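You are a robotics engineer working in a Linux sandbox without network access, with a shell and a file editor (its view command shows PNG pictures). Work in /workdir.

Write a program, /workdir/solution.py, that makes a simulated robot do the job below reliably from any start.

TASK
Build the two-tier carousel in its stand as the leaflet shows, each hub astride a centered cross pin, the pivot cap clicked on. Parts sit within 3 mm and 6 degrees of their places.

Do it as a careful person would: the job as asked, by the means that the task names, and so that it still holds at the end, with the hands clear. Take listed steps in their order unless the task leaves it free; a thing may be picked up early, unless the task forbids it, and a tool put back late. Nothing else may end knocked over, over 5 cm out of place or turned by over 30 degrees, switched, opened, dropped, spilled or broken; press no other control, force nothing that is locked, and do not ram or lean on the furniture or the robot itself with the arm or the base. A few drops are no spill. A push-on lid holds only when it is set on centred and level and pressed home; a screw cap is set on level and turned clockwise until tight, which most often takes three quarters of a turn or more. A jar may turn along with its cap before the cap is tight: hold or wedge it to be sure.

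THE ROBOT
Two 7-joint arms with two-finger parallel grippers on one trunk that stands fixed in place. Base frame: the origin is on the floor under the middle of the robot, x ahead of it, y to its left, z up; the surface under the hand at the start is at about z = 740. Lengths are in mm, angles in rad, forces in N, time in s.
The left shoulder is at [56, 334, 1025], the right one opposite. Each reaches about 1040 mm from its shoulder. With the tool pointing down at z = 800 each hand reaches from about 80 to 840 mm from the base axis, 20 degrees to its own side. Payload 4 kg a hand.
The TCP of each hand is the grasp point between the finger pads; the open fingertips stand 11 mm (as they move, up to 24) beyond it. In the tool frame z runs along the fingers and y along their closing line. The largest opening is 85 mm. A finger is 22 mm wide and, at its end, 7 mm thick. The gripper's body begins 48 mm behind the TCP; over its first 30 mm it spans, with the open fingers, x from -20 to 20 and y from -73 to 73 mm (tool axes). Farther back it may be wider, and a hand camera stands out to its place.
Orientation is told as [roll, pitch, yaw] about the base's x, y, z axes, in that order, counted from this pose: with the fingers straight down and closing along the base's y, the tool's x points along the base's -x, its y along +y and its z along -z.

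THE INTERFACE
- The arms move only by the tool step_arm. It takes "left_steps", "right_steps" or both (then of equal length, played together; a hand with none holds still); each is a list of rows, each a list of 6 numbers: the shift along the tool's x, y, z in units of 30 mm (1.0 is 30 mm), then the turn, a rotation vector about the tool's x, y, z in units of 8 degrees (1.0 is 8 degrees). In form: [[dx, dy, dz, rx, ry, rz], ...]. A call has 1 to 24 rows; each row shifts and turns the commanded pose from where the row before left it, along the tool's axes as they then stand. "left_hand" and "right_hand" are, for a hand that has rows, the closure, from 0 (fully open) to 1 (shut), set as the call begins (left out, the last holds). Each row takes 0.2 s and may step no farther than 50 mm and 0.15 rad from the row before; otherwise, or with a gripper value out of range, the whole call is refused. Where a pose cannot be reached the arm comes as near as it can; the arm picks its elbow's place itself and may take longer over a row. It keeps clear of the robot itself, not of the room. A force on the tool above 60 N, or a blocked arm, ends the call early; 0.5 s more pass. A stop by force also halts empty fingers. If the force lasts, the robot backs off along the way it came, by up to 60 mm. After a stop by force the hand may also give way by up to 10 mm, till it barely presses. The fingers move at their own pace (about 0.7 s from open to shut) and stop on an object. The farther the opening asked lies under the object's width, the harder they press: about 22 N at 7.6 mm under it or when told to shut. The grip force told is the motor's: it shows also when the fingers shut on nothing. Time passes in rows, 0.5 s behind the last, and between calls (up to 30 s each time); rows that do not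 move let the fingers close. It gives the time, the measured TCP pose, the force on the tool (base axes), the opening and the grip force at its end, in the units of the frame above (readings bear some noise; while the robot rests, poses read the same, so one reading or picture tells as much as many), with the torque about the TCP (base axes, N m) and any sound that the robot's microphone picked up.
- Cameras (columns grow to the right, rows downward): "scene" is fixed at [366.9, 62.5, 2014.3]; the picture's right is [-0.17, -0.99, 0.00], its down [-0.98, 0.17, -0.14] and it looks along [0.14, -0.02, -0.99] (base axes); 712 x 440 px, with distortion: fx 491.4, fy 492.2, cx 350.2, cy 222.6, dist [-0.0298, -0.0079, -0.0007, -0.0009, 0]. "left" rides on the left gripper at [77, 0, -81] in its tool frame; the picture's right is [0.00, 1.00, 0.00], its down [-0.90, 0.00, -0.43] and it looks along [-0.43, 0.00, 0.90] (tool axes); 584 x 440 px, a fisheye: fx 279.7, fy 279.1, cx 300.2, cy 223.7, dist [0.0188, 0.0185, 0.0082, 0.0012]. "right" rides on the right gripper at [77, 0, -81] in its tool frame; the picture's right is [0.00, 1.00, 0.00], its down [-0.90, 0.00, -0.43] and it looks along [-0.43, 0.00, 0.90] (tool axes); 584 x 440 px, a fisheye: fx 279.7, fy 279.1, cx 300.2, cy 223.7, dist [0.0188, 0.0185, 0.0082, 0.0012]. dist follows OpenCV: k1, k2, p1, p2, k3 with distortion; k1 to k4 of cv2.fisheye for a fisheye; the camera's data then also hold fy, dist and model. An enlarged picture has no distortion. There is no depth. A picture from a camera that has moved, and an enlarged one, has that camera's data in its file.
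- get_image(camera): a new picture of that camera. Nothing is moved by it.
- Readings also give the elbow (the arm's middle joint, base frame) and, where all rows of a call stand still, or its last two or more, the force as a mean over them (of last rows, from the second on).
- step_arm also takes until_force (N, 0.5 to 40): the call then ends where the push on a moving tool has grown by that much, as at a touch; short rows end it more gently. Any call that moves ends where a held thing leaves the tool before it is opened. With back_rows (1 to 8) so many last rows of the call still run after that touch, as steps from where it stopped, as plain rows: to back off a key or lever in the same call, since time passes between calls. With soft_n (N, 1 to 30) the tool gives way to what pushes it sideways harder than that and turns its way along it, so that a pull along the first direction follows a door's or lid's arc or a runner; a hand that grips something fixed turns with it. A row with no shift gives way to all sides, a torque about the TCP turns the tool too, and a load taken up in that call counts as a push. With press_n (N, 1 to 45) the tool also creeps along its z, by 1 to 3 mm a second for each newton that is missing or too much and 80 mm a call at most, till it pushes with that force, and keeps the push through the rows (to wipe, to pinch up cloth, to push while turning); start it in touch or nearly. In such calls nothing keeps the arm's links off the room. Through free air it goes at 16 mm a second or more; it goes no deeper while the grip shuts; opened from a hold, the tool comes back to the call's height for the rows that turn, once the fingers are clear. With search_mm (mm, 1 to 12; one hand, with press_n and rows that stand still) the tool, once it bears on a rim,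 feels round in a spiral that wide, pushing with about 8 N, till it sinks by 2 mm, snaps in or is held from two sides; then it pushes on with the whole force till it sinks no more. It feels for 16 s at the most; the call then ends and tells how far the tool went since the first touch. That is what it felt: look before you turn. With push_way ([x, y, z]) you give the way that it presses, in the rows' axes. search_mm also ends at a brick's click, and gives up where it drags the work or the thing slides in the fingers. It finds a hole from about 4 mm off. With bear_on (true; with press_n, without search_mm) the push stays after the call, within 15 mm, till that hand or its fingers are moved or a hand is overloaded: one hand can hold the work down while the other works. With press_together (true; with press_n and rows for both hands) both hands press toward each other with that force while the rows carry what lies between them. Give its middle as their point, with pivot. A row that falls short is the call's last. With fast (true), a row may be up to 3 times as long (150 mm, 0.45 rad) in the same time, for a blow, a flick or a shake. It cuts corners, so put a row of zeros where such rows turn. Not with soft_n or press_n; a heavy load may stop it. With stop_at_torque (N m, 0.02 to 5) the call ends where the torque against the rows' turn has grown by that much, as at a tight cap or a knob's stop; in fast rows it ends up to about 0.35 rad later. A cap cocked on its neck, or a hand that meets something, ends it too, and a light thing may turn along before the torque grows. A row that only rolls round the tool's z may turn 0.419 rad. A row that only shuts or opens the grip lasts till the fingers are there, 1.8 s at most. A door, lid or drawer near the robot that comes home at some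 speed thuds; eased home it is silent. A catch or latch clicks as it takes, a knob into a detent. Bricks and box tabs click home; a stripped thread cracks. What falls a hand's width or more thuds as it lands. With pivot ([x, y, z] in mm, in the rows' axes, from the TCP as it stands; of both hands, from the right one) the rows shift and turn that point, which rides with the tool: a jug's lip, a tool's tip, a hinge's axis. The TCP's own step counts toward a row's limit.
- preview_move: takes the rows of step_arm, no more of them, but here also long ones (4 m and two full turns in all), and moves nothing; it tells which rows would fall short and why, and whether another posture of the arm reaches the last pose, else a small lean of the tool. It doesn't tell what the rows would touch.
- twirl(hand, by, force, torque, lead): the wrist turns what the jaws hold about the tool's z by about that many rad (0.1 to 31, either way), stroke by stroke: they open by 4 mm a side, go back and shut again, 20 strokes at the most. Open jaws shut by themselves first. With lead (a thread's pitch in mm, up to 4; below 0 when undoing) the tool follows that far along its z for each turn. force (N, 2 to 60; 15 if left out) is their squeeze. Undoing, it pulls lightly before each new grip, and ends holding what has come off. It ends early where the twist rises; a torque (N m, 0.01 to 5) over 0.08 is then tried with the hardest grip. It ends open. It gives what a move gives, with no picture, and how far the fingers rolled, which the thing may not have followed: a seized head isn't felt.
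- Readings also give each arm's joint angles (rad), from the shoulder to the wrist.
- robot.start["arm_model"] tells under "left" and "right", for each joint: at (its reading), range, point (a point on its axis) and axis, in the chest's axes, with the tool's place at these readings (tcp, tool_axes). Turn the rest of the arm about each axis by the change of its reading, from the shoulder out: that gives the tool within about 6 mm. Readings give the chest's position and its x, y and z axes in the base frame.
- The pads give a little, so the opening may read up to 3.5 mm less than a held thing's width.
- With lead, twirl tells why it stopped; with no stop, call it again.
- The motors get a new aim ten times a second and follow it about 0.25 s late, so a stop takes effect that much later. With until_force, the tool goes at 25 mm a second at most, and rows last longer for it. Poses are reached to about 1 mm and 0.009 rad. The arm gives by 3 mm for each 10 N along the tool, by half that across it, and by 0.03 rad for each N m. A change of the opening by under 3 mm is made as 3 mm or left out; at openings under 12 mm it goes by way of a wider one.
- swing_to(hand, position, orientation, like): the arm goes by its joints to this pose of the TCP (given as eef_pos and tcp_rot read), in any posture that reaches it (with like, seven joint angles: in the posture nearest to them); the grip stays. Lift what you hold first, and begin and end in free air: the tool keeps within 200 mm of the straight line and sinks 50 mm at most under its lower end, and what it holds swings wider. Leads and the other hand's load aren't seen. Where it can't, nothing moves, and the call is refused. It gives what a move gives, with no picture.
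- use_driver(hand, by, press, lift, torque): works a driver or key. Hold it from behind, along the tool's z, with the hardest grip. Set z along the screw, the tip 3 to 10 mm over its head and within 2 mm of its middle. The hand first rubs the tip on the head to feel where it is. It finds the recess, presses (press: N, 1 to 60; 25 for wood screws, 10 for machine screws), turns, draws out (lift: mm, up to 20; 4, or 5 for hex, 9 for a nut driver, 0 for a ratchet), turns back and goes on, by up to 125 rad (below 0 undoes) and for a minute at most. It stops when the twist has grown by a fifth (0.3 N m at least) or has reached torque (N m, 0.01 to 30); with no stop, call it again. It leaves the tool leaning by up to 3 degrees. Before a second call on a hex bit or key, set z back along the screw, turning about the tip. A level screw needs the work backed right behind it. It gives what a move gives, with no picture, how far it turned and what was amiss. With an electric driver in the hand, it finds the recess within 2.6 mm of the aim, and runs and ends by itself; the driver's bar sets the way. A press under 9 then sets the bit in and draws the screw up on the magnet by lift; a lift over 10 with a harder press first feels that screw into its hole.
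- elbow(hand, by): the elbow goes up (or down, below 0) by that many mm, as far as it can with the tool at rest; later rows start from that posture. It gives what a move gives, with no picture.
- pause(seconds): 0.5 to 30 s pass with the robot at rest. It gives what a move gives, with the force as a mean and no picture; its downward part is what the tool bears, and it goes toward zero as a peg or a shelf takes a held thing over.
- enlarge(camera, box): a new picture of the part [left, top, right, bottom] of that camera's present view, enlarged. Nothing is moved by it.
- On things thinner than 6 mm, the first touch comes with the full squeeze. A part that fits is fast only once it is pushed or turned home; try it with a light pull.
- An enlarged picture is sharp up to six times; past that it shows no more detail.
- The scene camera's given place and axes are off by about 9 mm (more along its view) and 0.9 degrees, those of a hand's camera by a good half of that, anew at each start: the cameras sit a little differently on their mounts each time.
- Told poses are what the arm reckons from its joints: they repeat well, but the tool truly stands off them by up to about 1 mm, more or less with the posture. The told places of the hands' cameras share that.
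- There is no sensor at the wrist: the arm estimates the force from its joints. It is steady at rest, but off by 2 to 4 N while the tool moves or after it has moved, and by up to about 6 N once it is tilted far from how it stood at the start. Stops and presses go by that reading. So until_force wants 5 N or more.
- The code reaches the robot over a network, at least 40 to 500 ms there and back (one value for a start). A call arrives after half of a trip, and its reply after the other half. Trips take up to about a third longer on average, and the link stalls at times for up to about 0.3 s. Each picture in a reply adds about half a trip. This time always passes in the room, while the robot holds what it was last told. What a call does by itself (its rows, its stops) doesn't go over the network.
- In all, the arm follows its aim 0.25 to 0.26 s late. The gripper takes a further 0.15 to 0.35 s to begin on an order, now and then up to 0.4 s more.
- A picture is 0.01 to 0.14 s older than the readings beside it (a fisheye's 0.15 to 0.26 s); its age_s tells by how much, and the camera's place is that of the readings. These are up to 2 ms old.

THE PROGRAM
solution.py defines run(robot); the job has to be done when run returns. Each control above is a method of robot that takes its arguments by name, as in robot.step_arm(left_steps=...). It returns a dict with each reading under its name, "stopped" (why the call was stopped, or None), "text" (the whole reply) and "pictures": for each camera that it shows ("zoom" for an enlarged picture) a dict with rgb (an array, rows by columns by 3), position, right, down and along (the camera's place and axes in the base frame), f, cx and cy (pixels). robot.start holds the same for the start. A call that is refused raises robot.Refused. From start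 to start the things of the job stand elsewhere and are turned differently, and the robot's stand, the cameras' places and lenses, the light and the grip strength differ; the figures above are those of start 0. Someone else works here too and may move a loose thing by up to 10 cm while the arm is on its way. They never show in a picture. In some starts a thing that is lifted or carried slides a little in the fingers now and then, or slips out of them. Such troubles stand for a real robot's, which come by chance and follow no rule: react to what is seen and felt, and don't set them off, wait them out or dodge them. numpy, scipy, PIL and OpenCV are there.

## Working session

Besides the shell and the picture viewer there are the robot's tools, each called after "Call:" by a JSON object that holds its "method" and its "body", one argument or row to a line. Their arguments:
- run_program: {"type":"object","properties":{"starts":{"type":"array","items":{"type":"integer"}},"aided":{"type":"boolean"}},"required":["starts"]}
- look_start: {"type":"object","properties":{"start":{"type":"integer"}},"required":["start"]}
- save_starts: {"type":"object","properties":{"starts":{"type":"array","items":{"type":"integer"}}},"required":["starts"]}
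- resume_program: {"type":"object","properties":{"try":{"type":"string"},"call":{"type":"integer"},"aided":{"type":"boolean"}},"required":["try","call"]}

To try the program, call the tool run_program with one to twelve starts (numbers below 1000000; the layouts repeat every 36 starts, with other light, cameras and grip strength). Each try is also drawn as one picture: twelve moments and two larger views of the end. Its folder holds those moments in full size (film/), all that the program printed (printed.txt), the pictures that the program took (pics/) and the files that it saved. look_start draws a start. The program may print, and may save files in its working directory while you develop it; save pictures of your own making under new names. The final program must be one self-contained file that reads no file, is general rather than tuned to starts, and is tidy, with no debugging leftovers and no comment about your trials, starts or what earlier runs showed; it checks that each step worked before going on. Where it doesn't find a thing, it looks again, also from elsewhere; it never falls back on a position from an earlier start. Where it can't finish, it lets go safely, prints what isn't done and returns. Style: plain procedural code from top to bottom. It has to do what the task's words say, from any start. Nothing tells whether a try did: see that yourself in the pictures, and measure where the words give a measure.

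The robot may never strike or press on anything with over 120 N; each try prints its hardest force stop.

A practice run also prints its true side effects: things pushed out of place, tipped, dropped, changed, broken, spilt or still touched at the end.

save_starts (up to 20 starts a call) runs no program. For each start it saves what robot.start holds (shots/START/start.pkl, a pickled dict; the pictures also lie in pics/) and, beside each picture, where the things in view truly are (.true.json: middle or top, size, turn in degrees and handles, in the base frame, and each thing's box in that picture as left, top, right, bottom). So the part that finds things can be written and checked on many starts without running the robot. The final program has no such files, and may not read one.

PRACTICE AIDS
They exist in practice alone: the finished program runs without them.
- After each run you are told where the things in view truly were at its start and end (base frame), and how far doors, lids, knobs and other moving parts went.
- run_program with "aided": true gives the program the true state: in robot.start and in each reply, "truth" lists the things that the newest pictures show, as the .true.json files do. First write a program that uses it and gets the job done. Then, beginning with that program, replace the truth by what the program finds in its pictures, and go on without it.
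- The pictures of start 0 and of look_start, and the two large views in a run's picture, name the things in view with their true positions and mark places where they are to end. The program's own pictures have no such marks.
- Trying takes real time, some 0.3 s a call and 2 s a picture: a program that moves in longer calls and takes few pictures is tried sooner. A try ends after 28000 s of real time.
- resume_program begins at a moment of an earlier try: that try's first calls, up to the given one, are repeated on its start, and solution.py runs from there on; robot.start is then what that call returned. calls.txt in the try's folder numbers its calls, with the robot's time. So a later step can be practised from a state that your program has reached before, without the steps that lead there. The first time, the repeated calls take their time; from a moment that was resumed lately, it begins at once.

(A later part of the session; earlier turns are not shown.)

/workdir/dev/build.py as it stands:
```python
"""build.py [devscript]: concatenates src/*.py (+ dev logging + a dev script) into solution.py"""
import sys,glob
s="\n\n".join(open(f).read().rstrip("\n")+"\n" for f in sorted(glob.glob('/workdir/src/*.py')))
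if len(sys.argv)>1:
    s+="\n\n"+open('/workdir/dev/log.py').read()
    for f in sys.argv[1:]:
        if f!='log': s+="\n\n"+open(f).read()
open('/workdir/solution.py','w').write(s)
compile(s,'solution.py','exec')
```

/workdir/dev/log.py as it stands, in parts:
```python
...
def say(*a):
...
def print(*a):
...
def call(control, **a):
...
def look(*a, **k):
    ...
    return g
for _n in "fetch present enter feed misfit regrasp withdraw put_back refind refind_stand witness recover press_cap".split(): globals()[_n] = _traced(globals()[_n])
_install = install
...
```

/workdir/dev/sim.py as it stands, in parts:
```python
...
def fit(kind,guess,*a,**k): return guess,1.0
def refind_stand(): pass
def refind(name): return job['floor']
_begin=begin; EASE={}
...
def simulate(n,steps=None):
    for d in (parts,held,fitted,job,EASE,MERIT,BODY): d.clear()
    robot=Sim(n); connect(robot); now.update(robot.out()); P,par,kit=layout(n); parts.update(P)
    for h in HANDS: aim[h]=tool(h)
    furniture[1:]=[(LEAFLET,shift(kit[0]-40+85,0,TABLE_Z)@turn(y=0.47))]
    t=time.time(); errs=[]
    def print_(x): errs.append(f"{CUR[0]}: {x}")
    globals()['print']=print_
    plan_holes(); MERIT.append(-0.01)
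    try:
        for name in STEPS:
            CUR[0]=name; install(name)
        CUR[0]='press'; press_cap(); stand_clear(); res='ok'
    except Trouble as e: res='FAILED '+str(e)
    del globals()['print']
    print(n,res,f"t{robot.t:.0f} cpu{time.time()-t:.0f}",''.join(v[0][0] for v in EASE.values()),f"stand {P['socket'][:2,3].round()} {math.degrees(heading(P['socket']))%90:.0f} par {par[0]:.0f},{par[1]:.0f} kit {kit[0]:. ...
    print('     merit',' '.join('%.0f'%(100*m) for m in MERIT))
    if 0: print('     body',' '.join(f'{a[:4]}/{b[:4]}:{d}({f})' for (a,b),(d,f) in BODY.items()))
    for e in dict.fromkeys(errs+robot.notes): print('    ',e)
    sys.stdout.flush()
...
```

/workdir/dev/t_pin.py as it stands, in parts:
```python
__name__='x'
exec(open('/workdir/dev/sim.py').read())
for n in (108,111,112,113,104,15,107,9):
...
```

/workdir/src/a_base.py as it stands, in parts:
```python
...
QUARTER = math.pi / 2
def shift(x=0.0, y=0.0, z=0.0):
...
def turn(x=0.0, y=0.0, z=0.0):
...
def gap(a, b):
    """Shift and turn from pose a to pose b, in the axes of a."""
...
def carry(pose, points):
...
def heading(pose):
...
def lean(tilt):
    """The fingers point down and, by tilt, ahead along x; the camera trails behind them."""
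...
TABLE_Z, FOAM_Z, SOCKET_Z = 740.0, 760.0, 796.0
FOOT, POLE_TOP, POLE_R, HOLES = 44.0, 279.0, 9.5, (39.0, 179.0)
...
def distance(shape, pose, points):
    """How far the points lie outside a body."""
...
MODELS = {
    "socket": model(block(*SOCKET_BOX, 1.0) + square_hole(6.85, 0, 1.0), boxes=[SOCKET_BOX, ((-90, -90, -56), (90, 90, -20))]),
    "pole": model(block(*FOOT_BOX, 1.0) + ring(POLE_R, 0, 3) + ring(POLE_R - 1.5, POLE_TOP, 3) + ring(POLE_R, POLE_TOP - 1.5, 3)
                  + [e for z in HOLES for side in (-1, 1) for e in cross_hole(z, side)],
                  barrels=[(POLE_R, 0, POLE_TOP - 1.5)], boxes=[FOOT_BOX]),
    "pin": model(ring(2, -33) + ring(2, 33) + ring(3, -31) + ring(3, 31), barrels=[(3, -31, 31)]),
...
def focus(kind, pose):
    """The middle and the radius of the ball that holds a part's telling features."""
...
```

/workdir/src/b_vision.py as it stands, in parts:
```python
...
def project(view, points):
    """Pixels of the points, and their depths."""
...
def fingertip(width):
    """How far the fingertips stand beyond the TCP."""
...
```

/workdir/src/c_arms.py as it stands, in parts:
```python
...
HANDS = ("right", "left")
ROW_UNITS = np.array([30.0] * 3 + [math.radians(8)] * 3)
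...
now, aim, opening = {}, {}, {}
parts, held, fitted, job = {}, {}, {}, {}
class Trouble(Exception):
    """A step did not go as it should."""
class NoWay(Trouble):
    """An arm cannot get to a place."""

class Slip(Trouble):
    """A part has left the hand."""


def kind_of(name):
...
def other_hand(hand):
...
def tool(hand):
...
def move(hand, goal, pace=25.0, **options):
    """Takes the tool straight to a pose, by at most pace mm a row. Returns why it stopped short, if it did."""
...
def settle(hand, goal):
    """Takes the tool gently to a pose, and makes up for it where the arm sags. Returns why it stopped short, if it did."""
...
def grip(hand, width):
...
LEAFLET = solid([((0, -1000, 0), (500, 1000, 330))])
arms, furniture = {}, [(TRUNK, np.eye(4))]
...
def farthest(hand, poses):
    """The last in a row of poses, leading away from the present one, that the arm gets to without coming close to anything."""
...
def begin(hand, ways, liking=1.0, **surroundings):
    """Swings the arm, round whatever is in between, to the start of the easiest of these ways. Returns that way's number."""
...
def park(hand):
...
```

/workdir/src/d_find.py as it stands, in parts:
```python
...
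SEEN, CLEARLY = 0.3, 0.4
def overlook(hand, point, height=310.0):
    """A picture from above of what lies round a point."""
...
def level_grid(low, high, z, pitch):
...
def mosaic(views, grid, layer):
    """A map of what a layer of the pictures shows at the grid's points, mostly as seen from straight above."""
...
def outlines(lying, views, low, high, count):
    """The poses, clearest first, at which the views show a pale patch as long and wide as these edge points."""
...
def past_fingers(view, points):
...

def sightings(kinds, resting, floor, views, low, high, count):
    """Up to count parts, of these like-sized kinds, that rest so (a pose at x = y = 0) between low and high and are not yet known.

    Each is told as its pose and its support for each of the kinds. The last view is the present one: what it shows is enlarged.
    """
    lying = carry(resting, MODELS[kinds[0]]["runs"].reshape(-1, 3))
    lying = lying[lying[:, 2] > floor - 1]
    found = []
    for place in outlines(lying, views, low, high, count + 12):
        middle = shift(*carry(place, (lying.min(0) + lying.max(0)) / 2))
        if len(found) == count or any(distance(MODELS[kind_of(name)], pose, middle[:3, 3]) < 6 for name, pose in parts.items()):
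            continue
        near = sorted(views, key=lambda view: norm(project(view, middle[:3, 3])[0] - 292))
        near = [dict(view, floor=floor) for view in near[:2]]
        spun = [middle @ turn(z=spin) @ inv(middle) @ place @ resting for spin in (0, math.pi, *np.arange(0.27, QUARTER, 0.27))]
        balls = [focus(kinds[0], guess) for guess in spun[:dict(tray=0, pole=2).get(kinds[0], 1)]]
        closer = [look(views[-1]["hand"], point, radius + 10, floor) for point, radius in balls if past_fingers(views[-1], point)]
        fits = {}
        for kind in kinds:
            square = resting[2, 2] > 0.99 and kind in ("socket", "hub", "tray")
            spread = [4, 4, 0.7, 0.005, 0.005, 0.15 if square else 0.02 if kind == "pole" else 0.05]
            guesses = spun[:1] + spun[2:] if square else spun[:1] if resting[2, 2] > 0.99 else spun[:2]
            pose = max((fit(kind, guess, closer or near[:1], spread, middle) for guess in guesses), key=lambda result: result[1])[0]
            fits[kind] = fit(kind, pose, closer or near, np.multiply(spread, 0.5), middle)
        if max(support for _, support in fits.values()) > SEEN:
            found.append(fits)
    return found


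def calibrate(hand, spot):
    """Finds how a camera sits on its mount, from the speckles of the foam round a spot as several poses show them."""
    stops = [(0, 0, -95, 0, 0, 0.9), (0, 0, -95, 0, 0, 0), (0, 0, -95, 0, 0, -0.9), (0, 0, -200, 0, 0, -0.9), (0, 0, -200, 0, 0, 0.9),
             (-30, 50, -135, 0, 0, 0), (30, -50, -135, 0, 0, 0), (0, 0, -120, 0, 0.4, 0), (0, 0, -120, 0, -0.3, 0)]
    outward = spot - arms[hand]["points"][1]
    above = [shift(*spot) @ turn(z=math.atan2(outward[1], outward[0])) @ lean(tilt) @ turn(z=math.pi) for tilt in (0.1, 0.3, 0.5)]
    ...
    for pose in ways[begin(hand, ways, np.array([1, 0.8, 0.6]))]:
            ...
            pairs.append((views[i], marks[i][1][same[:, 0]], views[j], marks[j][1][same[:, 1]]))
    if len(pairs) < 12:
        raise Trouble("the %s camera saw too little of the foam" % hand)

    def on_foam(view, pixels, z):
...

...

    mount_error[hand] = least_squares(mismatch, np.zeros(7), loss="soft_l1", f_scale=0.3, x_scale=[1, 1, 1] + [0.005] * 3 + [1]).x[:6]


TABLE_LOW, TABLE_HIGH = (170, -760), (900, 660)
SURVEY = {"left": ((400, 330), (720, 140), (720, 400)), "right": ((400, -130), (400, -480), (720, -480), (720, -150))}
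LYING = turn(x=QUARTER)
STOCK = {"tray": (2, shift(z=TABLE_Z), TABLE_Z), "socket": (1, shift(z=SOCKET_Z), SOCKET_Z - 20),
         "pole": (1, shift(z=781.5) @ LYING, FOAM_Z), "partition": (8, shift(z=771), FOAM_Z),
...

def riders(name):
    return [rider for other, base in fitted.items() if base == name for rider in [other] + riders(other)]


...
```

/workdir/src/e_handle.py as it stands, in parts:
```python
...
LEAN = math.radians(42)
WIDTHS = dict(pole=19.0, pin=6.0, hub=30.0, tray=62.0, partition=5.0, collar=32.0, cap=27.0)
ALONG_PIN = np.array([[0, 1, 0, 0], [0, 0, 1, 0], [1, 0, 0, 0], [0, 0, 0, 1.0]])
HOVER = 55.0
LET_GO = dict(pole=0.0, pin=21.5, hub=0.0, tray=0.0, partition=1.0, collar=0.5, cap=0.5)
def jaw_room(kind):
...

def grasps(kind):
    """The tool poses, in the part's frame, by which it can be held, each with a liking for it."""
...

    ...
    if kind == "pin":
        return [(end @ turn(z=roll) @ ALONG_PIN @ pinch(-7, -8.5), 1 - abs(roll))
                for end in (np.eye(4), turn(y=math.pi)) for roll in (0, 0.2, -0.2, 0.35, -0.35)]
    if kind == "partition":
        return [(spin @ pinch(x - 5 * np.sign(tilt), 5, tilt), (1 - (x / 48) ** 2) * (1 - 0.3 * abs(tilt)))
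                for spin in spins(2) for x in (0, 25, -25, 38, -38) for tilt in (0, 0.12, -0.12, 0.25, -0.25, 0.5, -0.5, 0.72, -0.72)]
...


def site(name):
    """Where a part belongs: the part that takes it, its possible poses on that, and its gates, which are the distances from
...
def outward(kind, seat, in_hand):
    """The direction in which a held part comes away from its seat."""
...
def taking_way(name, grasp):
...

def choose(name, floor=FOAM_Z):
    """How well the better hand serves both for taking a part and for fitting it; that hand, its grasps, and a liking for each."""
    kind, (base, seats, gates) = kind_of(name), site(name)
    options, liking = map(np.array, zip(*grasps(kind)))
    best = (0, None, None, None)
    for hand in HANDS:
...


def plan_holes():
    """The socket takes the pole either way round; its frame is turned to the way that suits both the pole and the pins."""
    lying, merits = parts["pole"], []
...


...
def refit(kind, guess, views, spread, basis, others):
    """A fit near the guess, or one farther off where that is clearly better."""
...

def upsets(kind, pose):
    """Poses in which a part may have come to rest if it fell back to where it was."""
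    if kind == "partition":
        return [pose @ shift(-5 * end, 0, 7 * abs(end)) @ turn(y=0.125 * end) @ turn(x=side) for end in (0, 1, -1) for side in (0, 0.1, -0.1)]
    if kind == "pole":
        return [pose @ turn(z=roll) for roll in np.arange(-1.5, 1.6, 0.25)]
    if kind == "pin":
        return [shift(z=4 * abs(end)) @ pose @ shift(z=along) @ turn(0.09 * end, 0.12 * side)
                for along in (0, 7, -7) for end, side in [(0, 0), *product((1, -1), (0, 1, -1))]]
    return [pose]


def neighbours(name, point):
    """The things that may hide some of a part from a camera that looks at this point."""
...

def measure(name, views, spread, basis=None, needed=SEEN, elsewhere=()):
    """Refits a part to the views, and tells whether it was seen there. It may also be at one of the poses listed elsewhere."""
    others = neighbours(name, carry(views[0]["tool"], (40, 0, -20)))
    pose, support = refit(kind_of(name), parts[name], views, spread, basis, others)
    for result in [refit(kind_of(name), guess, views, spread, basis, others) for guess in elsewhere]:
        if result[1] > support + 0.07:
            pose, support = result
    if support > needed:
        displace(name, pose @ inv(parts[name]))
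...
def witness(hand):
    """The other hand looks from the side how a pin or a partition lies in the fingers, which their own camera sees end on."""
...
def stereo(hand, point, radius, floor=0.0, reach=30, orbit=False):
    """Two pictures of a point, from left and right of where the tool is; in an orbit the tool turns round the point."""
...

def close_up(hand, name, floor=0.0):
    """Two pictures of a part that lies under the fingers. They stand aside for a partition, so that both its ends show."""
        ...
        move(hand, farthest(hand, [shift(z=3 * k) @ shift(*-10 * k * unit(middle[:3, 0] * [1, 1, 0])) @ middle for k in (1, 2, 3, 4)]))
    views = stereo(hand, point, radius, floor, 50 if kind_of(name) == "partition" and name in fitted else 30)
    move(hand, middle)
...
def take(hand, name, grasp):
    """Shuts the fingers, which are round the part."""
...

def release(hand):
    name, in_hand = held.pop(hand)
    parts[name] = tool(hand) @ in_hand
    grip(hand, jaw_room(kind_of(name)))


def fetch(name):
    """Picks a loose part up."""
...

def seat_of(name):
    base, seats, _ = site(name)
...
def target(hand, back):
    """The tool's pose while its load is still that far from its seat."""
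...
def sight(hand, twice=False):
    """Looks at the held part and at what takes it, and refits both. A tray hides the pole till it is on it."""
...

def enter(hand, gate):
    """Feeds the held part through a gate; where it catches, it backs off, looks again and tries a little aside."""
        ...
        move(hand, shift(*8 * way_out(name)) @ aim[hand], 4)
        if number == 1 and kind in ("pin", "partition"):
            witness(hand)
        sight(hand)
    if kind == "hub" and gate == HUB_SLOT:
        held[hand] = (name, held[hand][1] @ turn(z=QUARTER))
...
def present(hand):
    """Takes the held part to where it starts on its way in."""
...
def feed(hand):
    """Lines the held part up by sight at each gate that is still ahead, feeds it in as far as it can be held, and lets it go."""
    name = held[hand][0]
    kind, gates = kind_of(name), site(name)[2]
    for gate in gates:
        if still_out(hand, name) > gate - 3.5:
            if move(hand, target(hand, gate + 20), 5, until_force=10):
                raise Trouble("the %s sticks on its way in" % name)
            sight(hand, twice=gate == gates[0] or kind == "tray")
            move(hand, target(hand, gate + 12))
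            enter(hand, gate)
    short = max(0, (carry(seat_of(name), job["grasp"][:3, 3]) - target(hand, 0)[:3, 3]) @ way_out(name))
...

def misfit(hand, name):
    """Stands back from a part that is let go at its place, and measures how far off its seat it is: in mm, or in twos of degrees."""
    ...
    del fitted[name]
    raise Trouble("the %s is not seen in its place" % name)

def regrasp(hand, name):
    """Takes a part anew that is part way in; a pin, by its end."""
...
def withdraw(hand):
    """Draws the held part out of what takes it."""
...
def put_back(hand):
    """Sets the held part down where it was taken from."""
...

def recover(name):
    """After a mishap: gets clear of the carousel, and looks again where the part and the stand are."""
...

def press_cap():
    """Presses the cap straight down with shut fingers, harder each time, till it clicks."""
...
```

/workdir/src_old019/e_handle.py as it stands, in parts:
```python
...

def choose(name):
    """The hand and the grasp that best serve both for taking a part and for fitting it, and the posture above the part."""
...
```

```bash
cd /workdir && grep -n -E "fit(1[0-9]|2[0-9]|3[0-2]) |>>|=====" runs/019_start1/log.txt | sed -n 1,52p | cut -c1-150; sed -n '/===== pin 1/,/===== hub 1/p' runs/019_start1/log.txt | sed -n '/>> present/,/>> witness/p' | sed -E 's/ q\[[^]]*\]//; s/ M\[[^]]*\]//' | grep -v fit | head -30 | cut -c1-170
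```

```text
82:===== pole
83:>> fetch pole
103:>> present right
106:>> feed right
115:>> enter right 44.0
128:>> misfit right pole
135:   fit10 socket v[139, 142] s=0.55 d=[-1.05 -0.26 -0.31 -0.03 -0.    0.06] [490.27 -49.02 795.38] rpy [ -0.04   0.07 150.27] 0.4s
136:   fit11 pole v[139, 142] s=0.72 d=[ 0.14  0.22 -1.71  0.05 -0.11  0.03] [490.49 -48.99 795.37] rpy [-0.12 -0.09 60.57] 0.4s
139:===== pin 1
140:>> fetch pin 1
150:   fit12 pin v[150, 153] s=0.62 d=[ 0.5   0.34 -0.07 -0.   -0.    0.16] [ 668.89 -543.26  774.95] rpy [89.98  0.    0.41] 0.5s
153:   fit13 pin v[157] s=0.63 d=[-0.01 -0.01  0.08 -0.01 -0.   -0.02] [ 668.88 -543.27  775.04] rpy [89.97 -0.    0.4 ] 0.2s
156:   fit14 pin v[160] s=0.65 d=[-0.22 -0.01  0.05  0.01 -0.    0.03] [ 668.67 -543.29  775.09] rpy [89.98 -0.    0.42] 0.1s
161:>> present right
168:   fit15 pin INHAND v[171] s=0.67 d=[ 0.02 -0.07  0.04 -0.01  0.2  -0.  ] [ 0.49 -0.06 22.5 ] rpy [-47.8    0.    89.99] 0.2s
169:   fit16 pole v[168, 171] s=0.56 d=[ 0.56  1.05  0.11 -0.01  0.02 -0.05] [489.85 -47.98 795.48] rpy [-0.13 -0.07 60.53] 0.3s
171:>> witness right
175:   fit17 pin v[176] s=0.36 d=[ 0.68  0.    0.4  -0.   -0.01  0.  ] [463.11 -93.1  834.35] rpy [ 90.29 -39.99 150.58] 0.2s
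180:>> feed right
186:   fit18 pin INHAND v[185] s=0.66 d=[-0.42  0.03  0.36 -0.01 -0.03  0.  ] [ 0.09 -0.03 23.21] rpy [-47.84   0.01  89.99] 0.2s
187:   fit19 pole v[182, 185] s=0.56 d=[ 0.35 -0.04  0.08  0.05 -0.   -0.07] [490.06 -47.7  795.56] rpy [-0.08 -0.08 60.46] 0.4s
189:>> enter right 42.5
194:   fit20 pin INHAND v[191] s=0.68 d=[ 0.17 -0.05 -0.32 -0.01 -0.19 -0.  ] [ 0.42 -0.08 23.12] rpy [-48.02   0.02  89.97] 0.1s
195:   fit21 pole v[191] s=0.59 d=[ 2.08 -0.01  0.56  0.01  0.03  0.  ] [491.09 -45.89 796.12] rpy [-0.08 -0.04 60.46] 0.1s
198:   fit22 pin INHAND v[194] s=0.64 d=[-0.   -0.02 -0.07  0.02 -0.03 -0.  ] [ 0.46 -0.1  23.08] rpy [-48.05   0.    89.99] 0.4s
199:   fit23 pole v[194] s=0.48 d=[-1.11 -0.77 -0.3  -0.01 -0.02 -0.02] [491.21 -47.24 795.82] rpy [-0.08 -0.07 60.43] 0.2s
204:   fit24 pin INHAND v[199] s=0.68 d=[ 0.02 -0.03 -0.11 -0.01 -0.04 -0.  ] [ 0.55 -0.14 23.02] rpy [-48.1    0.01  89.98] 0.2s
205:   fit25 pole v[199] s=0.53 d=[ 1.32  0.86  0.39 -0.01  0.03  0.  ] [491.12 -45.66 796.22] rpy [-0.09 -0.04 60.44] 0.3s
207:>> witness right
211:   fit26 pin v[204] s=0.38 d=[ 0.42 -0.    0.3  -0.   -0.26 -0.  ] [468.27 -86.55 834.03] rpy [ 89.58 -39.97 150.49] 0.1s
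215:   fit27 pin INHAND v[208] s=0.62 d=[-0.07  0.08  0.15  0.02  0.51  0.01] [ 0.49 -0.06 23.57] rpy [-47.84  -0.    90.  ] 0.2s
216:   fit28 pole v[208] s=0.41 d=[-0.05  0.13 -0.03 -0.   -0.   -0.  ] [490.98 -45.64 796.19] rpy [-0.1  -0.04 60.43] 0.1s
221:   fit29 pin INHAND v[213] s=0.65 d=[ 0.1  -0.05 -0.07 -0.01 -0.12 -0.  ] [ 0.59 -0.11 23.6 ] rpy [-47.96   0.    89.99] 0.1s
222:   fit30 pole v[213] s=0.54 d=[ 1.05 -0.17  0.15  0.01  0.01  0.01] [491.65 -44.81 796.34] rpy [-0.09 -0.03 60.44] 0.1s
225:   fit31 pin INHAND v[216] s=0.64 d=[-0.04  0.01  0.02 -0.03  0.01  0.  ] [ 0.55 -0.09 23.59] rpy [-47.95   0.02  89.96] 0.1s
226:   fit32 pole v[216] s=0.41 d=[-1.17 -1.1  -0.48  0.   -0.04 -0.02] [492.03 -46.38 795.86] rpy [-0.09 -0.07 60.42] 0.3s
241:>> misfit right pin 1
251:>> regrasp right pin 1
256:>> feed right
263:>> misfit right pin 1
274:===== hub 1
275:>> fetch hub 1
294:>> present right
298:>> feed right
307:>> enter right 243.4
320:>> enter right 6.4
335:>> misfit right hub 1
347:===== tray 1
348:>> fetch tray 1
369:>> present left
372:>> feed left
377:>> enter left 227.23416529148201
>> present right
  #164 t266 swing r n0  p[528.4, -407.1, 898.4] F[-1.0, -2.8, 0.0] w6.1  
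  #165 t272 swing r n0  p[461.2, -123.5, 848.1] F[-0.3, -3.0, 1.0] w6.1  
  #166 t273 step_ r n2  p[440.1, -111.6, 866.8] F[-0.4, -1.8, 0.4] w6.1  
  #167 pause miss [ 0.4   0.51  0.33 -0.02  0.13  0.01] F [-0.2, -2.0, 0.1]
  #169 t276 step_ r n3  p[481.1, -134.8, 827.6] F[-1.0, -1.8, 1.5] w6.1  
  #170 pause miss [-0.    0.2   0.06 -0.02  0.09 -0.03] F [-1.0, -1.8, 1.5]
  #172 t279 step_ r n2  p[465.6, -111.8, 848.0] F[0.3, -3.0, 0.3] w6.1  
>> witness right
```

```bash
cd /workdir && python3 - <<'EOF'
import re
def sub(s,a,b):
    assert s.count(a)==1,(s.count(a),a); return s.replace(a,b)
def between(s,a,b,new):
    i=s.index(a); j=s.index(b,i); return s[:i]+new+s[j:]

s=open('src/c_arms.py').read()
s=sub(s,'''class Slip(Trouble):''','''class Lost(Trouble):
    """The part in work is not where it was taken to be."""


class Slip(Lost):''')
open('src/c_arms.py','w').write(s)

s=open('src/a_base.py').read()
s+='''

def floor_under(kind, pose):
    return FOAM_Z if focus(kind, pose)[0][2] > FOAM_Z else TABLE_Z
'''
open('src/a_base.py','w').write(s)

s=open('src/d_find.py').read()
s=between(s,'def sightings(','def calibrate(','''def sightings(kinds, resting, views, low, high, count, known=()):
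    """Up to count parts, of these like-sized kinds, that rest so (a pose at x = y = 0) between low and high and are not yet known.

    Each is told as its pose and its support for each of the kinds. The last view is the present one: what it shows is enlarged.
    """
    floor = SOCKET_Z - 20 if kinds == ["socket"] else floor_under(kinds[0], resting)
    lying = carry(resting, MODELS[kinds[0]]["runs"].reshape(-1, 3))
    lying = lying[lying[:, 2] > floor - 1]
    taken = [(kind_of(name), pose) for name, pose in parts.items()] + [(kinds[0], fits[kinds[0]][0]) for fits in known]
    found = []
    for place in outlines(lying, views, low, high, count + 12):
        middle = shift(*carry(place, (lying.min(0) + lying.max(0)) / 2))
        plumb = middle[:3, 3] + np.outer([-20, -10, 0, 10, 20], [0, 0, 1])
        if len(found) == count or any(distance(MODELS[kind], pose, plumb).min() < 5 for kind, pose in taken):
            continue
        near = sorted(views, key=lambda view: norm(project(view, middle[:3, 3])[0] - 292))
        near = [dict(view, floor=floor) for view in near[:2]]
        spun = [middle @ turn(z=spin) @ inv(middle) @ place @ resting for spin in (0, math.pi, *np.arange(0.27, QUARTER, 0.27))]
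        balls = [focus(kinds[0], guess) for guess in spun[:dict(tray=0, pole=2).get(kinds[0], 1)]]
        closer = [look(views[-1]["hand"], point, radius + 10, floor) for point, radius in balls if past_fingers(views[-1], point)]
        fits = {}
        for kind in kinds:
            square = kind in ("socket", "hub", "tray")
            spread = [4, 4, 0.7, 0.005, 0.005, 0.15 if square else 0.02 if kind == "pole" else 0.05]
            guesses = spun[:1] + spun[2:] if square else spun[:2] if kind == "pole" else spun[:1]
            pose = max((fit(kind, guess, closer or near[:1], spread, middle) for guess in guesses), key=lambda result: result[1])[0]
            fits[kind] = fit(kind, pose, closer or near, np.multiply(spread, 0.5), middle)
        if clearness(fits) > SEEN:
            found.append(fits)
    return found


def clearness(fits):
    return max(support for _, support in fits.values())


''')
s=between(s,'STOCK = {"tray"','def riders(','''RESTINGS = dict(
    tray=[shift(z=TABLE_Z)], socket=[shift(z=SOCKET_Z)], partition=[shift(z=771)],
    pole=[shift(z=z) @ LYING for z in (781.5, FOAM_Z + POLE_R, TABLE_Z + POLE_R)],
    pin=[shift(z=z) @ LYING for z in (775, FOAM_Z + 3, TABLE_Z + 3)],
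    **dict.fromkeys(("hub", "collar", "cap"), [shift(z=FOAM_Z), shift(z=TABLE_Z)]))
STOCK = [(["tray"], 2), (["socket"], 1), (["pole"], 1), (["partition"], 8), (["hub", "collar"], 2), (["pin"], 2), (["cap"], 1)]


def survey():
    """Looks the table over, calibrates both cameras on the foam mats and notes where the parts are."""
    views, mats = [], {}
    for hand, side in (("left", 1), ("right", -1)):
        park(other_hand(hand))
        own = [overlook(hand, np.array([x, y, FOAM_Z])) for x, y in SURVEY[hand]]
        grid = level_grid(TABLE_LOW, TABLE_HIGH, FOAM_Z, 3)
        foam = cv2.blur(mosaic(own, grid, speckle), (31, 61)) * (side * grid[..., 1] > 0)
        mats[hand] = grid[foam > 0.75 * foam.max()].mean(0)
        furniture[1:] = [(LEAFLET, shift(mats[hand][0] + 85, 0, TABLE_Z) @ turn(y=0.47))]
        if not any(calibrate(hand, mats[hand] + aside) for aside in ((0, 0, 0), (-25, 50, 0), (-25, -50, 0))):
            raise Trouble("the %s camera cannot be calibrated" % hand)
        views += own + [overlook(hand, mats[hand], 280)]
    seen = []
    for kinds, count in STOCK:
        seen.append(sightings(kinds, RESTINGS[kinds[0]][0], views, TABLE_LOW, TABLE_HIGH, count * len(kinds)))
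        enrol(kinds, count, seen[-1])
    for (kinds, count), found in zip(STOCK, seen):
        while len(found) < count * len(kinds):
            found.append(search(kinds, mats["left" if kinds == ["partition"] else "right"]))
            enrol(kinds, count, found)
    across = math.atan2(parts["pole"][0, 2], -parts["pole"][1, 2])
    for name in ("hub 1", "hub 2"):
        parts[name] = squared(parts[name], across)


def enrol(kinds, count, found):
    """Gives the parts found their kinds, by their looks, and their numbers, by their places."""
    found = sorted(found, key=lambda fits: fits[kinds[-1]][1] - fits[kinds[0]][1])
    for kind, some in zip(kinds, (found[:count], found[count:])):
        poses = sorted((fits[kind][0] for fits in some), key=lambda pose: pose[0, 3] if kind == "pin" else -pose[1, 3])
        for number, pose in enumerate(poses, 1):
            parts[kind if count == 1 else "%s %d" % (kind, number)] = pose


def squared(pose, bearing):
    """The pose of a square part, turned by quarters so that it heads nearest to a bearing."""
    return pose @ turn(z=QUARTER * round((bearing - heading(pose)) / QUARTER))


def look_down(point):
    """A picture from above by a hand that is free."""
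    hand = other_hand(*held) if held else "left" if point[1] > 0 else "right"
    park(other_hand(hand))
    return overlook(hand, point, 280)


def search(kinds, spot):
    """Looks for a part that is not yet known: round a spot from three sides, and then all over the table."""
    spots = [np.array([x, y, FOAM_Z]) for hand in HANDS for x, y in SURVEY[hand]]
    near = [np.r_[spot[:2] + aside, FOAM_Z] for aside in ((0, 0), (-40, -90), (-40, 90))]
    for point in near + sorted(spots, key=lambda point: norm(point - spot)):
        try:
            views = [look_down(point)]
        except NoWay:
            continue
        found = [fits for resting in RESTINGS[kinds[0]] for fits in sightings(kinds, resting, views, point - 260, point + 260, 2)]
        best = max(found, key=clearness, default=None)
        if best and clearness(best) > (SEEN if kinds == ["tray"] else CLEARLY - 0.04):
            return best
    raise Trouble("a %s is not to be found" % " or ".join(kinds))


def refind(name):
    """Finds a loose part that is not where it was."""
    kind, last = kind_of(name), parts.pop(name)
    try:
        pose = search([kind], carry(last, MODELS[kind]["skin"].mean(0)))[kind][0]
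        last = squared(pose, heading(last)) if kind in ("hub", "socket") else pose
    finally:
        parts[name] = last


''')
s=sub(s,'''    if len(pairs) < 12:
        raise Trouble("the %s camera saw too little of the foam" % hand)
''','''    if len(pairs) < 12:
        return False
''')
s=sub(s,'''[0.005] * 3 + [1]).x[:6]
''','''[0.005] * 3 + [1]).x[:6]
    return True
''')
s=sub(s,'''as several poses show them."""''','''as several poses show them.

    Tells whether it saw enough of them.
    """''')
s=sub(s,"def sightings(kinds, resting, views, low, high, count, known=()):","def sightings(kinds, resting, views, low, high, count):")
s=sub(s,'''    taken = [(kind_of(name), pose) for name, pose in parts.items()] + [(kinds[0], fits[kinds[0]][0]) for fits in known]
''','')
s=sub(s,"any(distance(MODELS[kind], pose, plumb).min() < 5 for kind, pose in taken)","any(distance(MODELS[kind_of(name)], pose, plumb).min() < 5 for name, pose in parts.items())")
open('src/d_find.py','w').write(s)

s=open('src/e_handle.py').read()
s=between(s,'def grasps(kind):','    if kind == "partition":\n        return [(spin','''def grasps(name):
    """The tool poses, in the part's frame, by which it can be held, each with a liking for it."""
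    kind = kind_of(name)
    upright = turn(z=math.atan2(-parts[name][2, 0], parts[name][2, 1]))
    on_floor = parts[name][2, 3] < floor_under(kind, parts[name]) + WIDTHS[kind] / 2 + 9

    def pinch(x, z, tilt=LEAN):
        return shift(x, 0, z) @ lean(tilt) @ shift(-11 * np.sign(tilt), 0, -fingertip(WIDTHS[kind]))

    if kind == "pole":
        return [(upright @ turn(z=roll - QUARTER) @ pinch(-8 if on_floor else -3.6, z, tilt), (1 - 2 * abs(abs(roll) - 0.4)) * (z / 95) ** 2)
                for roll in (0, 0.12, -0.12, 0.25, -0.25, 0.4, -0.4, 0.55, -0.55) for z, tilt in ((95, 0.785), (95, 0.68), (80, 0.9), (68, 1.0))]
    if kind == "pin":
        return [(upright @ end @ turn(z=roll) @ ALONG_PIN @ pinch(-7, -depth), (1 - abs(roll)) * (depth / 8.5) ** 2)
                for end in (np.eye(4), turn(y=math.pi)) for roll in (0, 0.2, -0.2, 0.35, -0.35)
                for depth in ((5.5, 2.4, 1.4) if on_floor else (8.5,))]
''')
s=sub(s,'def choose(name, floor=FOAM_Z):','def choose(name):')
s=sub(s,"    options, liking = map(np.array, zip(*grasps(kind)))\n","""    options, liking = map(np.array, zip(*grasps(name)))
    for failed in job.get("shunned", []):
        liking *= [0.2 if norm(gap(failed, parts[name] @ grasp)[3:]) < 0.5 else 1 for grasp in options]
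    floor = floor_under(kind, parts[name])
""")
s=between(s,'def upsets(kind, pose):','def neighbours(','''def upsets(kind, pose):
    """Poses in which a part that has fallen may lie, and look much the same from above."""
    if kind == "partition":
        return [pose @ shift(-5 * end, 0, 7 * abs(end)) @ turn(y=0.125 * end) @ turn(x=side) for end in (0, 1, -1) for side in (0, 0.1, -0.1)]
    if kind == "pole":
        return [pose @ turn(z=roll) for roll in np.arange(-1.5, 1.6, 0.25)] + [shift(z=z) @ pose for z in (-12, 8, 12)]
    if kind == "pin":
        slopes = [(0, 0), (12, 0), (-12, 0), *product([3], (0.09, -0.09)), *product((6, -6), (0.25, -0.25))]
        return [shift(z=z) @ pose @ turn(pitch, yaw) for z, pitch in slopes for yaw in (0, 0.12, -0.12)]
    return []


''')
s=between(s,'    pose, support = refit(kind_of(name), parts[name], views, spread, basis, others)\n','    if support > needed:','''    results = [refit(kind_of(name), guess, views, spread, basis, others) for guess in [parts[name], *elsewhere]]
    pose, support = max(results, key=lambda result: result[1] + 0.05 * (result is results[0]))
''')
s=sub(s,'''def close_up(hand, name, floor=0.0):''','''def close_up(hand, name):''')
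s=sub(s,'''    views = stereo(hand, point, radius, floor, 50 if''','''    views = stereo(hand, point, radius, floor_under(kind_of(name), parts[name]), 50 if''')
s=between(s,'def fetch(name):','def seat_of(name):','''def hover(name):
    """Brings open fingers over a loose part and measures it there. Returns the hand and its grasp."""
    kind = kind_of(name)
    if kind == "pole":
        plan_holes()
    merit, hand, options, liking = choose(name)
    twin = [other for other in parts if kind_of(other) == kind and other not in fitted][-1]
    if not merit and twin != name:
        parts[name], parts[twin] = parts[twin], parts[name]
        merit, hand, options, liking = choose(name)
    if not merit:
        raise NoWay("neither hand can take the %s to its place" % name)
    park(other_hand(hand))
    grip(hand, jaw_room(kind))
    ways = [taking_way(name, grasp) for grasp in options]
    grasp = options[begin(hand, ways, liking, skip=[name], floor=floor_under(kind, parts[name]))]
    tilt = 0.03 if job["upset"] else 0.02 if kind in ("partition", "pole") else 0.003
    spread, basis = [2, 2, 1.2 if job["upset"] else 0.7, tilt, tilt, 0.025], shift(*focus(kind, parts[name])[0])
    if not measure(name, close_up(hand, name), spread, basis, CLEARLY, upsets(kind, parts[name]) if job["upset"] else ()):
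        raise Lost("the %s is not where it was" % name)
    return hand, grasp


def fetch(name):
    """Picks a loose part up. If it lies much otherwise than was thought, the grasp is chosen anew."""
    kind, expected = kind_of(name), parts[name]
    hand, grasp = hover(name)
    if np.any(np.abs(gap(expected, parts[name])) > [6, 6, 6, 0.15, 0.15, 0.15]):
        hand, grasp = hover(name)
    point, radius = focus(kind, parts[name])
    try:
        for height in (30, 0):
            goal = shift(z=height) @ parts[name] @ grasp
            if move(hand, goal, 5, until_force=7) if height else settle(hand, goal):
                raise Trouble("the fingers met something at the %s" % name)
            view = look(hand, point, radius, floor_under(kind, parts[name]))
            if not measure(name, [view], [0.5, 0.5, 0.4, 0.003, 0.003, 0.005], shift(*point), CLEARLY):
                raise Lost("the %s is no longer under the fingers" % name)
        job.update(hand=hand, origin=parts[name], grasp=shift(*LET_GO[kind] * outward(kind, np.eye(4), inv(grasp))) @ grasp)
        take(hand, name, grasp)
    except Trouble:
        job["shunned"].append(aim[hand])
        grip(hand, jaw_room(kind))
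        move(hand, shift(z=HOVER) @ aim[hand])
        raise
    if move(hand, shift(z=25) @ aim[hand], 4, until_force=15):
        raise Trouble("the %s did not come up freely" % name)
    move(hand, farthest(hand, [shift(z=HOVER * k / 3) @ aim[hand] for k in (1, 2, 3)]), 15)


''')
s=sub(s,'''        if number == 1 and kind in ("pin", "partition"):
            witness(hand)
        sight(hand)
''','''        if number == 1 and kind in ("pin", "partition"):
            witness(hand)
        line_up(hand, gate)
''')
s=sub(s,'''def enter(hand, gate):''','''def line_up(hand, gate):
    """Lines the held part up by sight in front of a gate."""
    name = held[hand][0]
    if move(hand, target(hand, gate + 20), 5, until_force=10):
        raise Trouble("the %s sticks on its way in" % name)
    sight(hand, twice=gate == site(name)[2][0] or kind_of(name) == "tray")
    move(hand, target(hand, gate + 12))


def enter(hand, gate):''')
s=sub(s,'''            if move(hand, target(hand, gate + 20), 5, until_force=10):
                raise Trouble("the %s sticks on its way in" % name)
            sight(hand, twice=gate == gates[0] or kind == "tray")
            move(hand, target(hand, gate + 12))
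            enter''','''            line_up(hand, gate)
            enter''')
s=sub(s,'''    """Lines the held part up by sight at each gate that is still ahead, feeds it in as far as it can be held, and lets it go."""
    name = held[hand][0]
    kind, gates = kind_of(name), site(name)[2]''','''    """Takes the held part through each gate that is still ahead, feeds it in as far as it can be held, and lets it go."""
    name = held[hand][0]
    kind, (base, _, gates) = kind_of(name), site(name)''')
s=between(s,'''    release(hand)


def mount(hand):''','def misfit(','''    release(hand)
    fitted[name] = base


''')
s=sub(s,'''    raise Trouble("the %s is not seen in its place" % name)''','''    raise Lost("the %s is not seen in its place" % name)''')
s=between(s,'def recover(name):','def press_cap():','''def recover():
    """After a mishap: gets the held part clear of the carousel, and looks again where the stand is."""
    hand = job.get("hand")
    if hand in held:
        withdraw(hand)
        if kind_of(held[hand][0]) == "partition":
            witness(hand)
        else:
            put_back(hand)
    if job.pop("seat", None) is not None:
        refind_stand()


def is_lost(name, trouble):
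    """Whether a part has to be searched for. One that slipped over its place, or over where it lay, is first looked for there."""
    if not isinstance(trouble, Slip):
        return isinstance(trouble, Lost)
    if "seat" in job:
        parts[name], fitted[name] = parts[name] if kind_of(name) == "pin" else seat_of(name), site(name)[0]
    elif norm(parts[name][:2, 3] - job["origin"][:2, 3]) < 30:
        parts[name] = job["origin"]
    else:
        return True
    return False


def install(name):
    """Takes a part to its place and sees that it sits there. After a mishap it goes on from wherever the part then is."""
    job.clear()
    job.update(upset=False, shunned=[])
    allowed, lost = 1.3 if kind_of(name) == "pin" else 2.2, False
    for _ in range(12):
        if lost:
            refind(name)
        try:
            lost = False
            if name not in fitted:
                recover()
                if not held:
                    fetch(name)
                present(job["hand"])
            elif misfit(job["hand"], name) < allowed:
                return
            else:
                allowed = min(3.0, allowed + 0.2)
                regrasp(job["hand"], name)
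            feed(job["hand"])
        except Trouble as trouble:
            print("Trouble: %s." % trouble)
            job["upset"], lost = True, is_lost(name, trouble)
    raise Trouble("the %s could not be fitted" % name)


''')
open('src/e_handle.py','w').write(s)
s=open('src/f_run.py').read()
s=sub(s,"        plan_holes()\n","")
open('src/f_run.py','w').write(s)
s=open('dev/sim.py').read()
s=s.replace("    plan_holes(); MERIT.append(-0.01)\n","").replace("def refind(name): return job['floor']","def refind(name): pass")
open('dev/sim.py','w').write(s)
s=open('dev/log.py').read()
s=s.replace('"fetch present enter','"hover search fetch present enter')
open('dev/log.py','w').write(s)
EOF
python3 dev/build.py log && python3 dev/lint.py | grep -v unused; grep -n "floor" src/e_handle.py; timeout 300 python3 dev/sim.py 15
```

```text
long lines: [1497, 1500, 1504, 1506, 1517, 1531, 1532, 1546, 1553] lines 1556
22:    on_floor = parts[name][2, 3] < floor_under(kind, parts[name]) + WIDTHS[kind] / 2 + 9
28:        return [(upright @ turn(z=roll - QUARTER) @ pinch(-8 if on_floor else -3.6, z, tilt), (1 - 2 * abs(abs(roll) - 0.4)) * (z / 95) ** 2)
33:                for depth in ((5.5, 2.4, 1.4) if on_floor else (8.5,))]
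89:    floor = floor_under(kind, parts[name])
92:        taking = postures(hand, [taking_way(name, grasp) for grasp in options], jaw_room(kind), (name, *HANDS), floor)[1]
167:    pose, support = refit(kind, in_hand, [dict(view, tool=np.eye(4), floor=-1000, load=[])], spread, pads(hand), others)
196:def stereo(hand, point, radius, floor=0.0, reach=30, orbit=False):
204:        views.append(look(hand, point, radius, floor))
213:    views = stereo(hand, point, radius, floor_under(kind_of(name), parts[name]), 50 if kind_of(name) == "partition" and name in fitted else 30)
257:    grasp = options[begin(hand, ways, liking, skip=[name], floor=floor_under(kind, parts[name]))]
277:            view = look(hand, point, radius, floor_under(kind, parts[name]))
15 ok t991 cpu83 rrrlllllrrrrllllrr stand [399.   4.] 38 par 642,433 kit 728,-212,4
     merit 3 6 25 22 19 4 4 23 20 17 22 33 47 42 25 23 30 35 47 52 48 75 32 22
```

```bash
cd /workdir && python3 - <<'EOF'
s=open('src/e_handle.py').read()
s=s.replace("(upright @ end @ turn(z=roll)","(end @ turn(z=roll)")
s=s.replace('''    upright = turn(z=math.atan2(-parts[name][2, 0], parts[name][2, 1]))
''','')
s=s.replace('''        return [(upright @ turn(z=roll - QUARTER) @ pinch(-8 if on_floor else -3.6, z, tilt), (1 - 2 * abs(abs(roll) - 0.4)) * (z / 95) ** 2)
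                for roll in (0, 0.12, -0.12, 0.25, -0.25, 0.4, -0.4, 0.55, -0.55) for z, tilt in ((95, 0.785), (95, 0.68), (80, 0.9), (68, 1.0))]
''','''        down = math.atan2(-parts[name][2, 1], -parts[name][2, 0])
        return [(turn(z=down + roll) @ pinch(-8 if on_floor else -3.6, z, tilt), (1 - 2 * abs(abs(roll) - 0.4)) * (z / 95) ** 2)
                for roll in (0, 0.12, -0.12, 0.25, -0.25, 0.4, -0.4, 0.55, -0.55)
                for z, tilt in ((95, 0.785), (95, 0.68), (80, 0.9), (68, 1.0))]
''')
open('src/e_handle.py','w').write(s)
EOF
cat > dev/r_drop2.py <<'EOF'
_move = move
_dropped = set()
_R = None
DROP = lambda name: not name.startswith("partition") or name[-1] in "257"
def aside(name): return np.zeros(3)
def move(hand, goal, pace=25.0, **o):
    import sys
    global _R
    _R = _R or np.random.default_rng(int(abs(now["left_eef_pos"][0]) * 10))
    if hand in held and sys._getframe(1).f_code.co_name == "fetch" and pace == 15 and held[hand][0] not in _dropped and DROP(held[hand][0]):
        name = held[hand][0]; _dropped.add(name)
        h = _R.uniform(0, 40); _move(hand, shift(*aside(name) + [0, 0, h]) @ aim[hand], 15)
        name, in_hand = held.pop(hand); opening[hand] = WIDTHS[kind_of(name)] + 3.5
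        rows = [(gap(aim[hand], shift(z=5) @ aim[hand]) / ROW_UNITS).tolist()] * 5
        call("step_arm", **{hand + "_steps": rows, hand + "_hand": 1 - opening[hand] / 85}); aim[hand] = shift(z=25) @ aim[hand]
        parts[name] = tool(hand) @ in_hand; say("DROP", name, "from", round(25 + h))
        raise Slip("the %s was dropped" % name)
    return _move(hand, goal, pace, **o)
EOF
python3 dev/build.py dev/r_drop2.py; timeout 100 python3 dev/sim.py 4
```

```text
4 ok t973 cpu54 rrrlllllrrrrllllrr stand [505. -86.] 12 par 765,386 kit 827,-340,3
     merit 20 17 0 12 14 19 19 13 23 22 39 9 36 14 25 11 45 29 43 37 33 68 32 22
```

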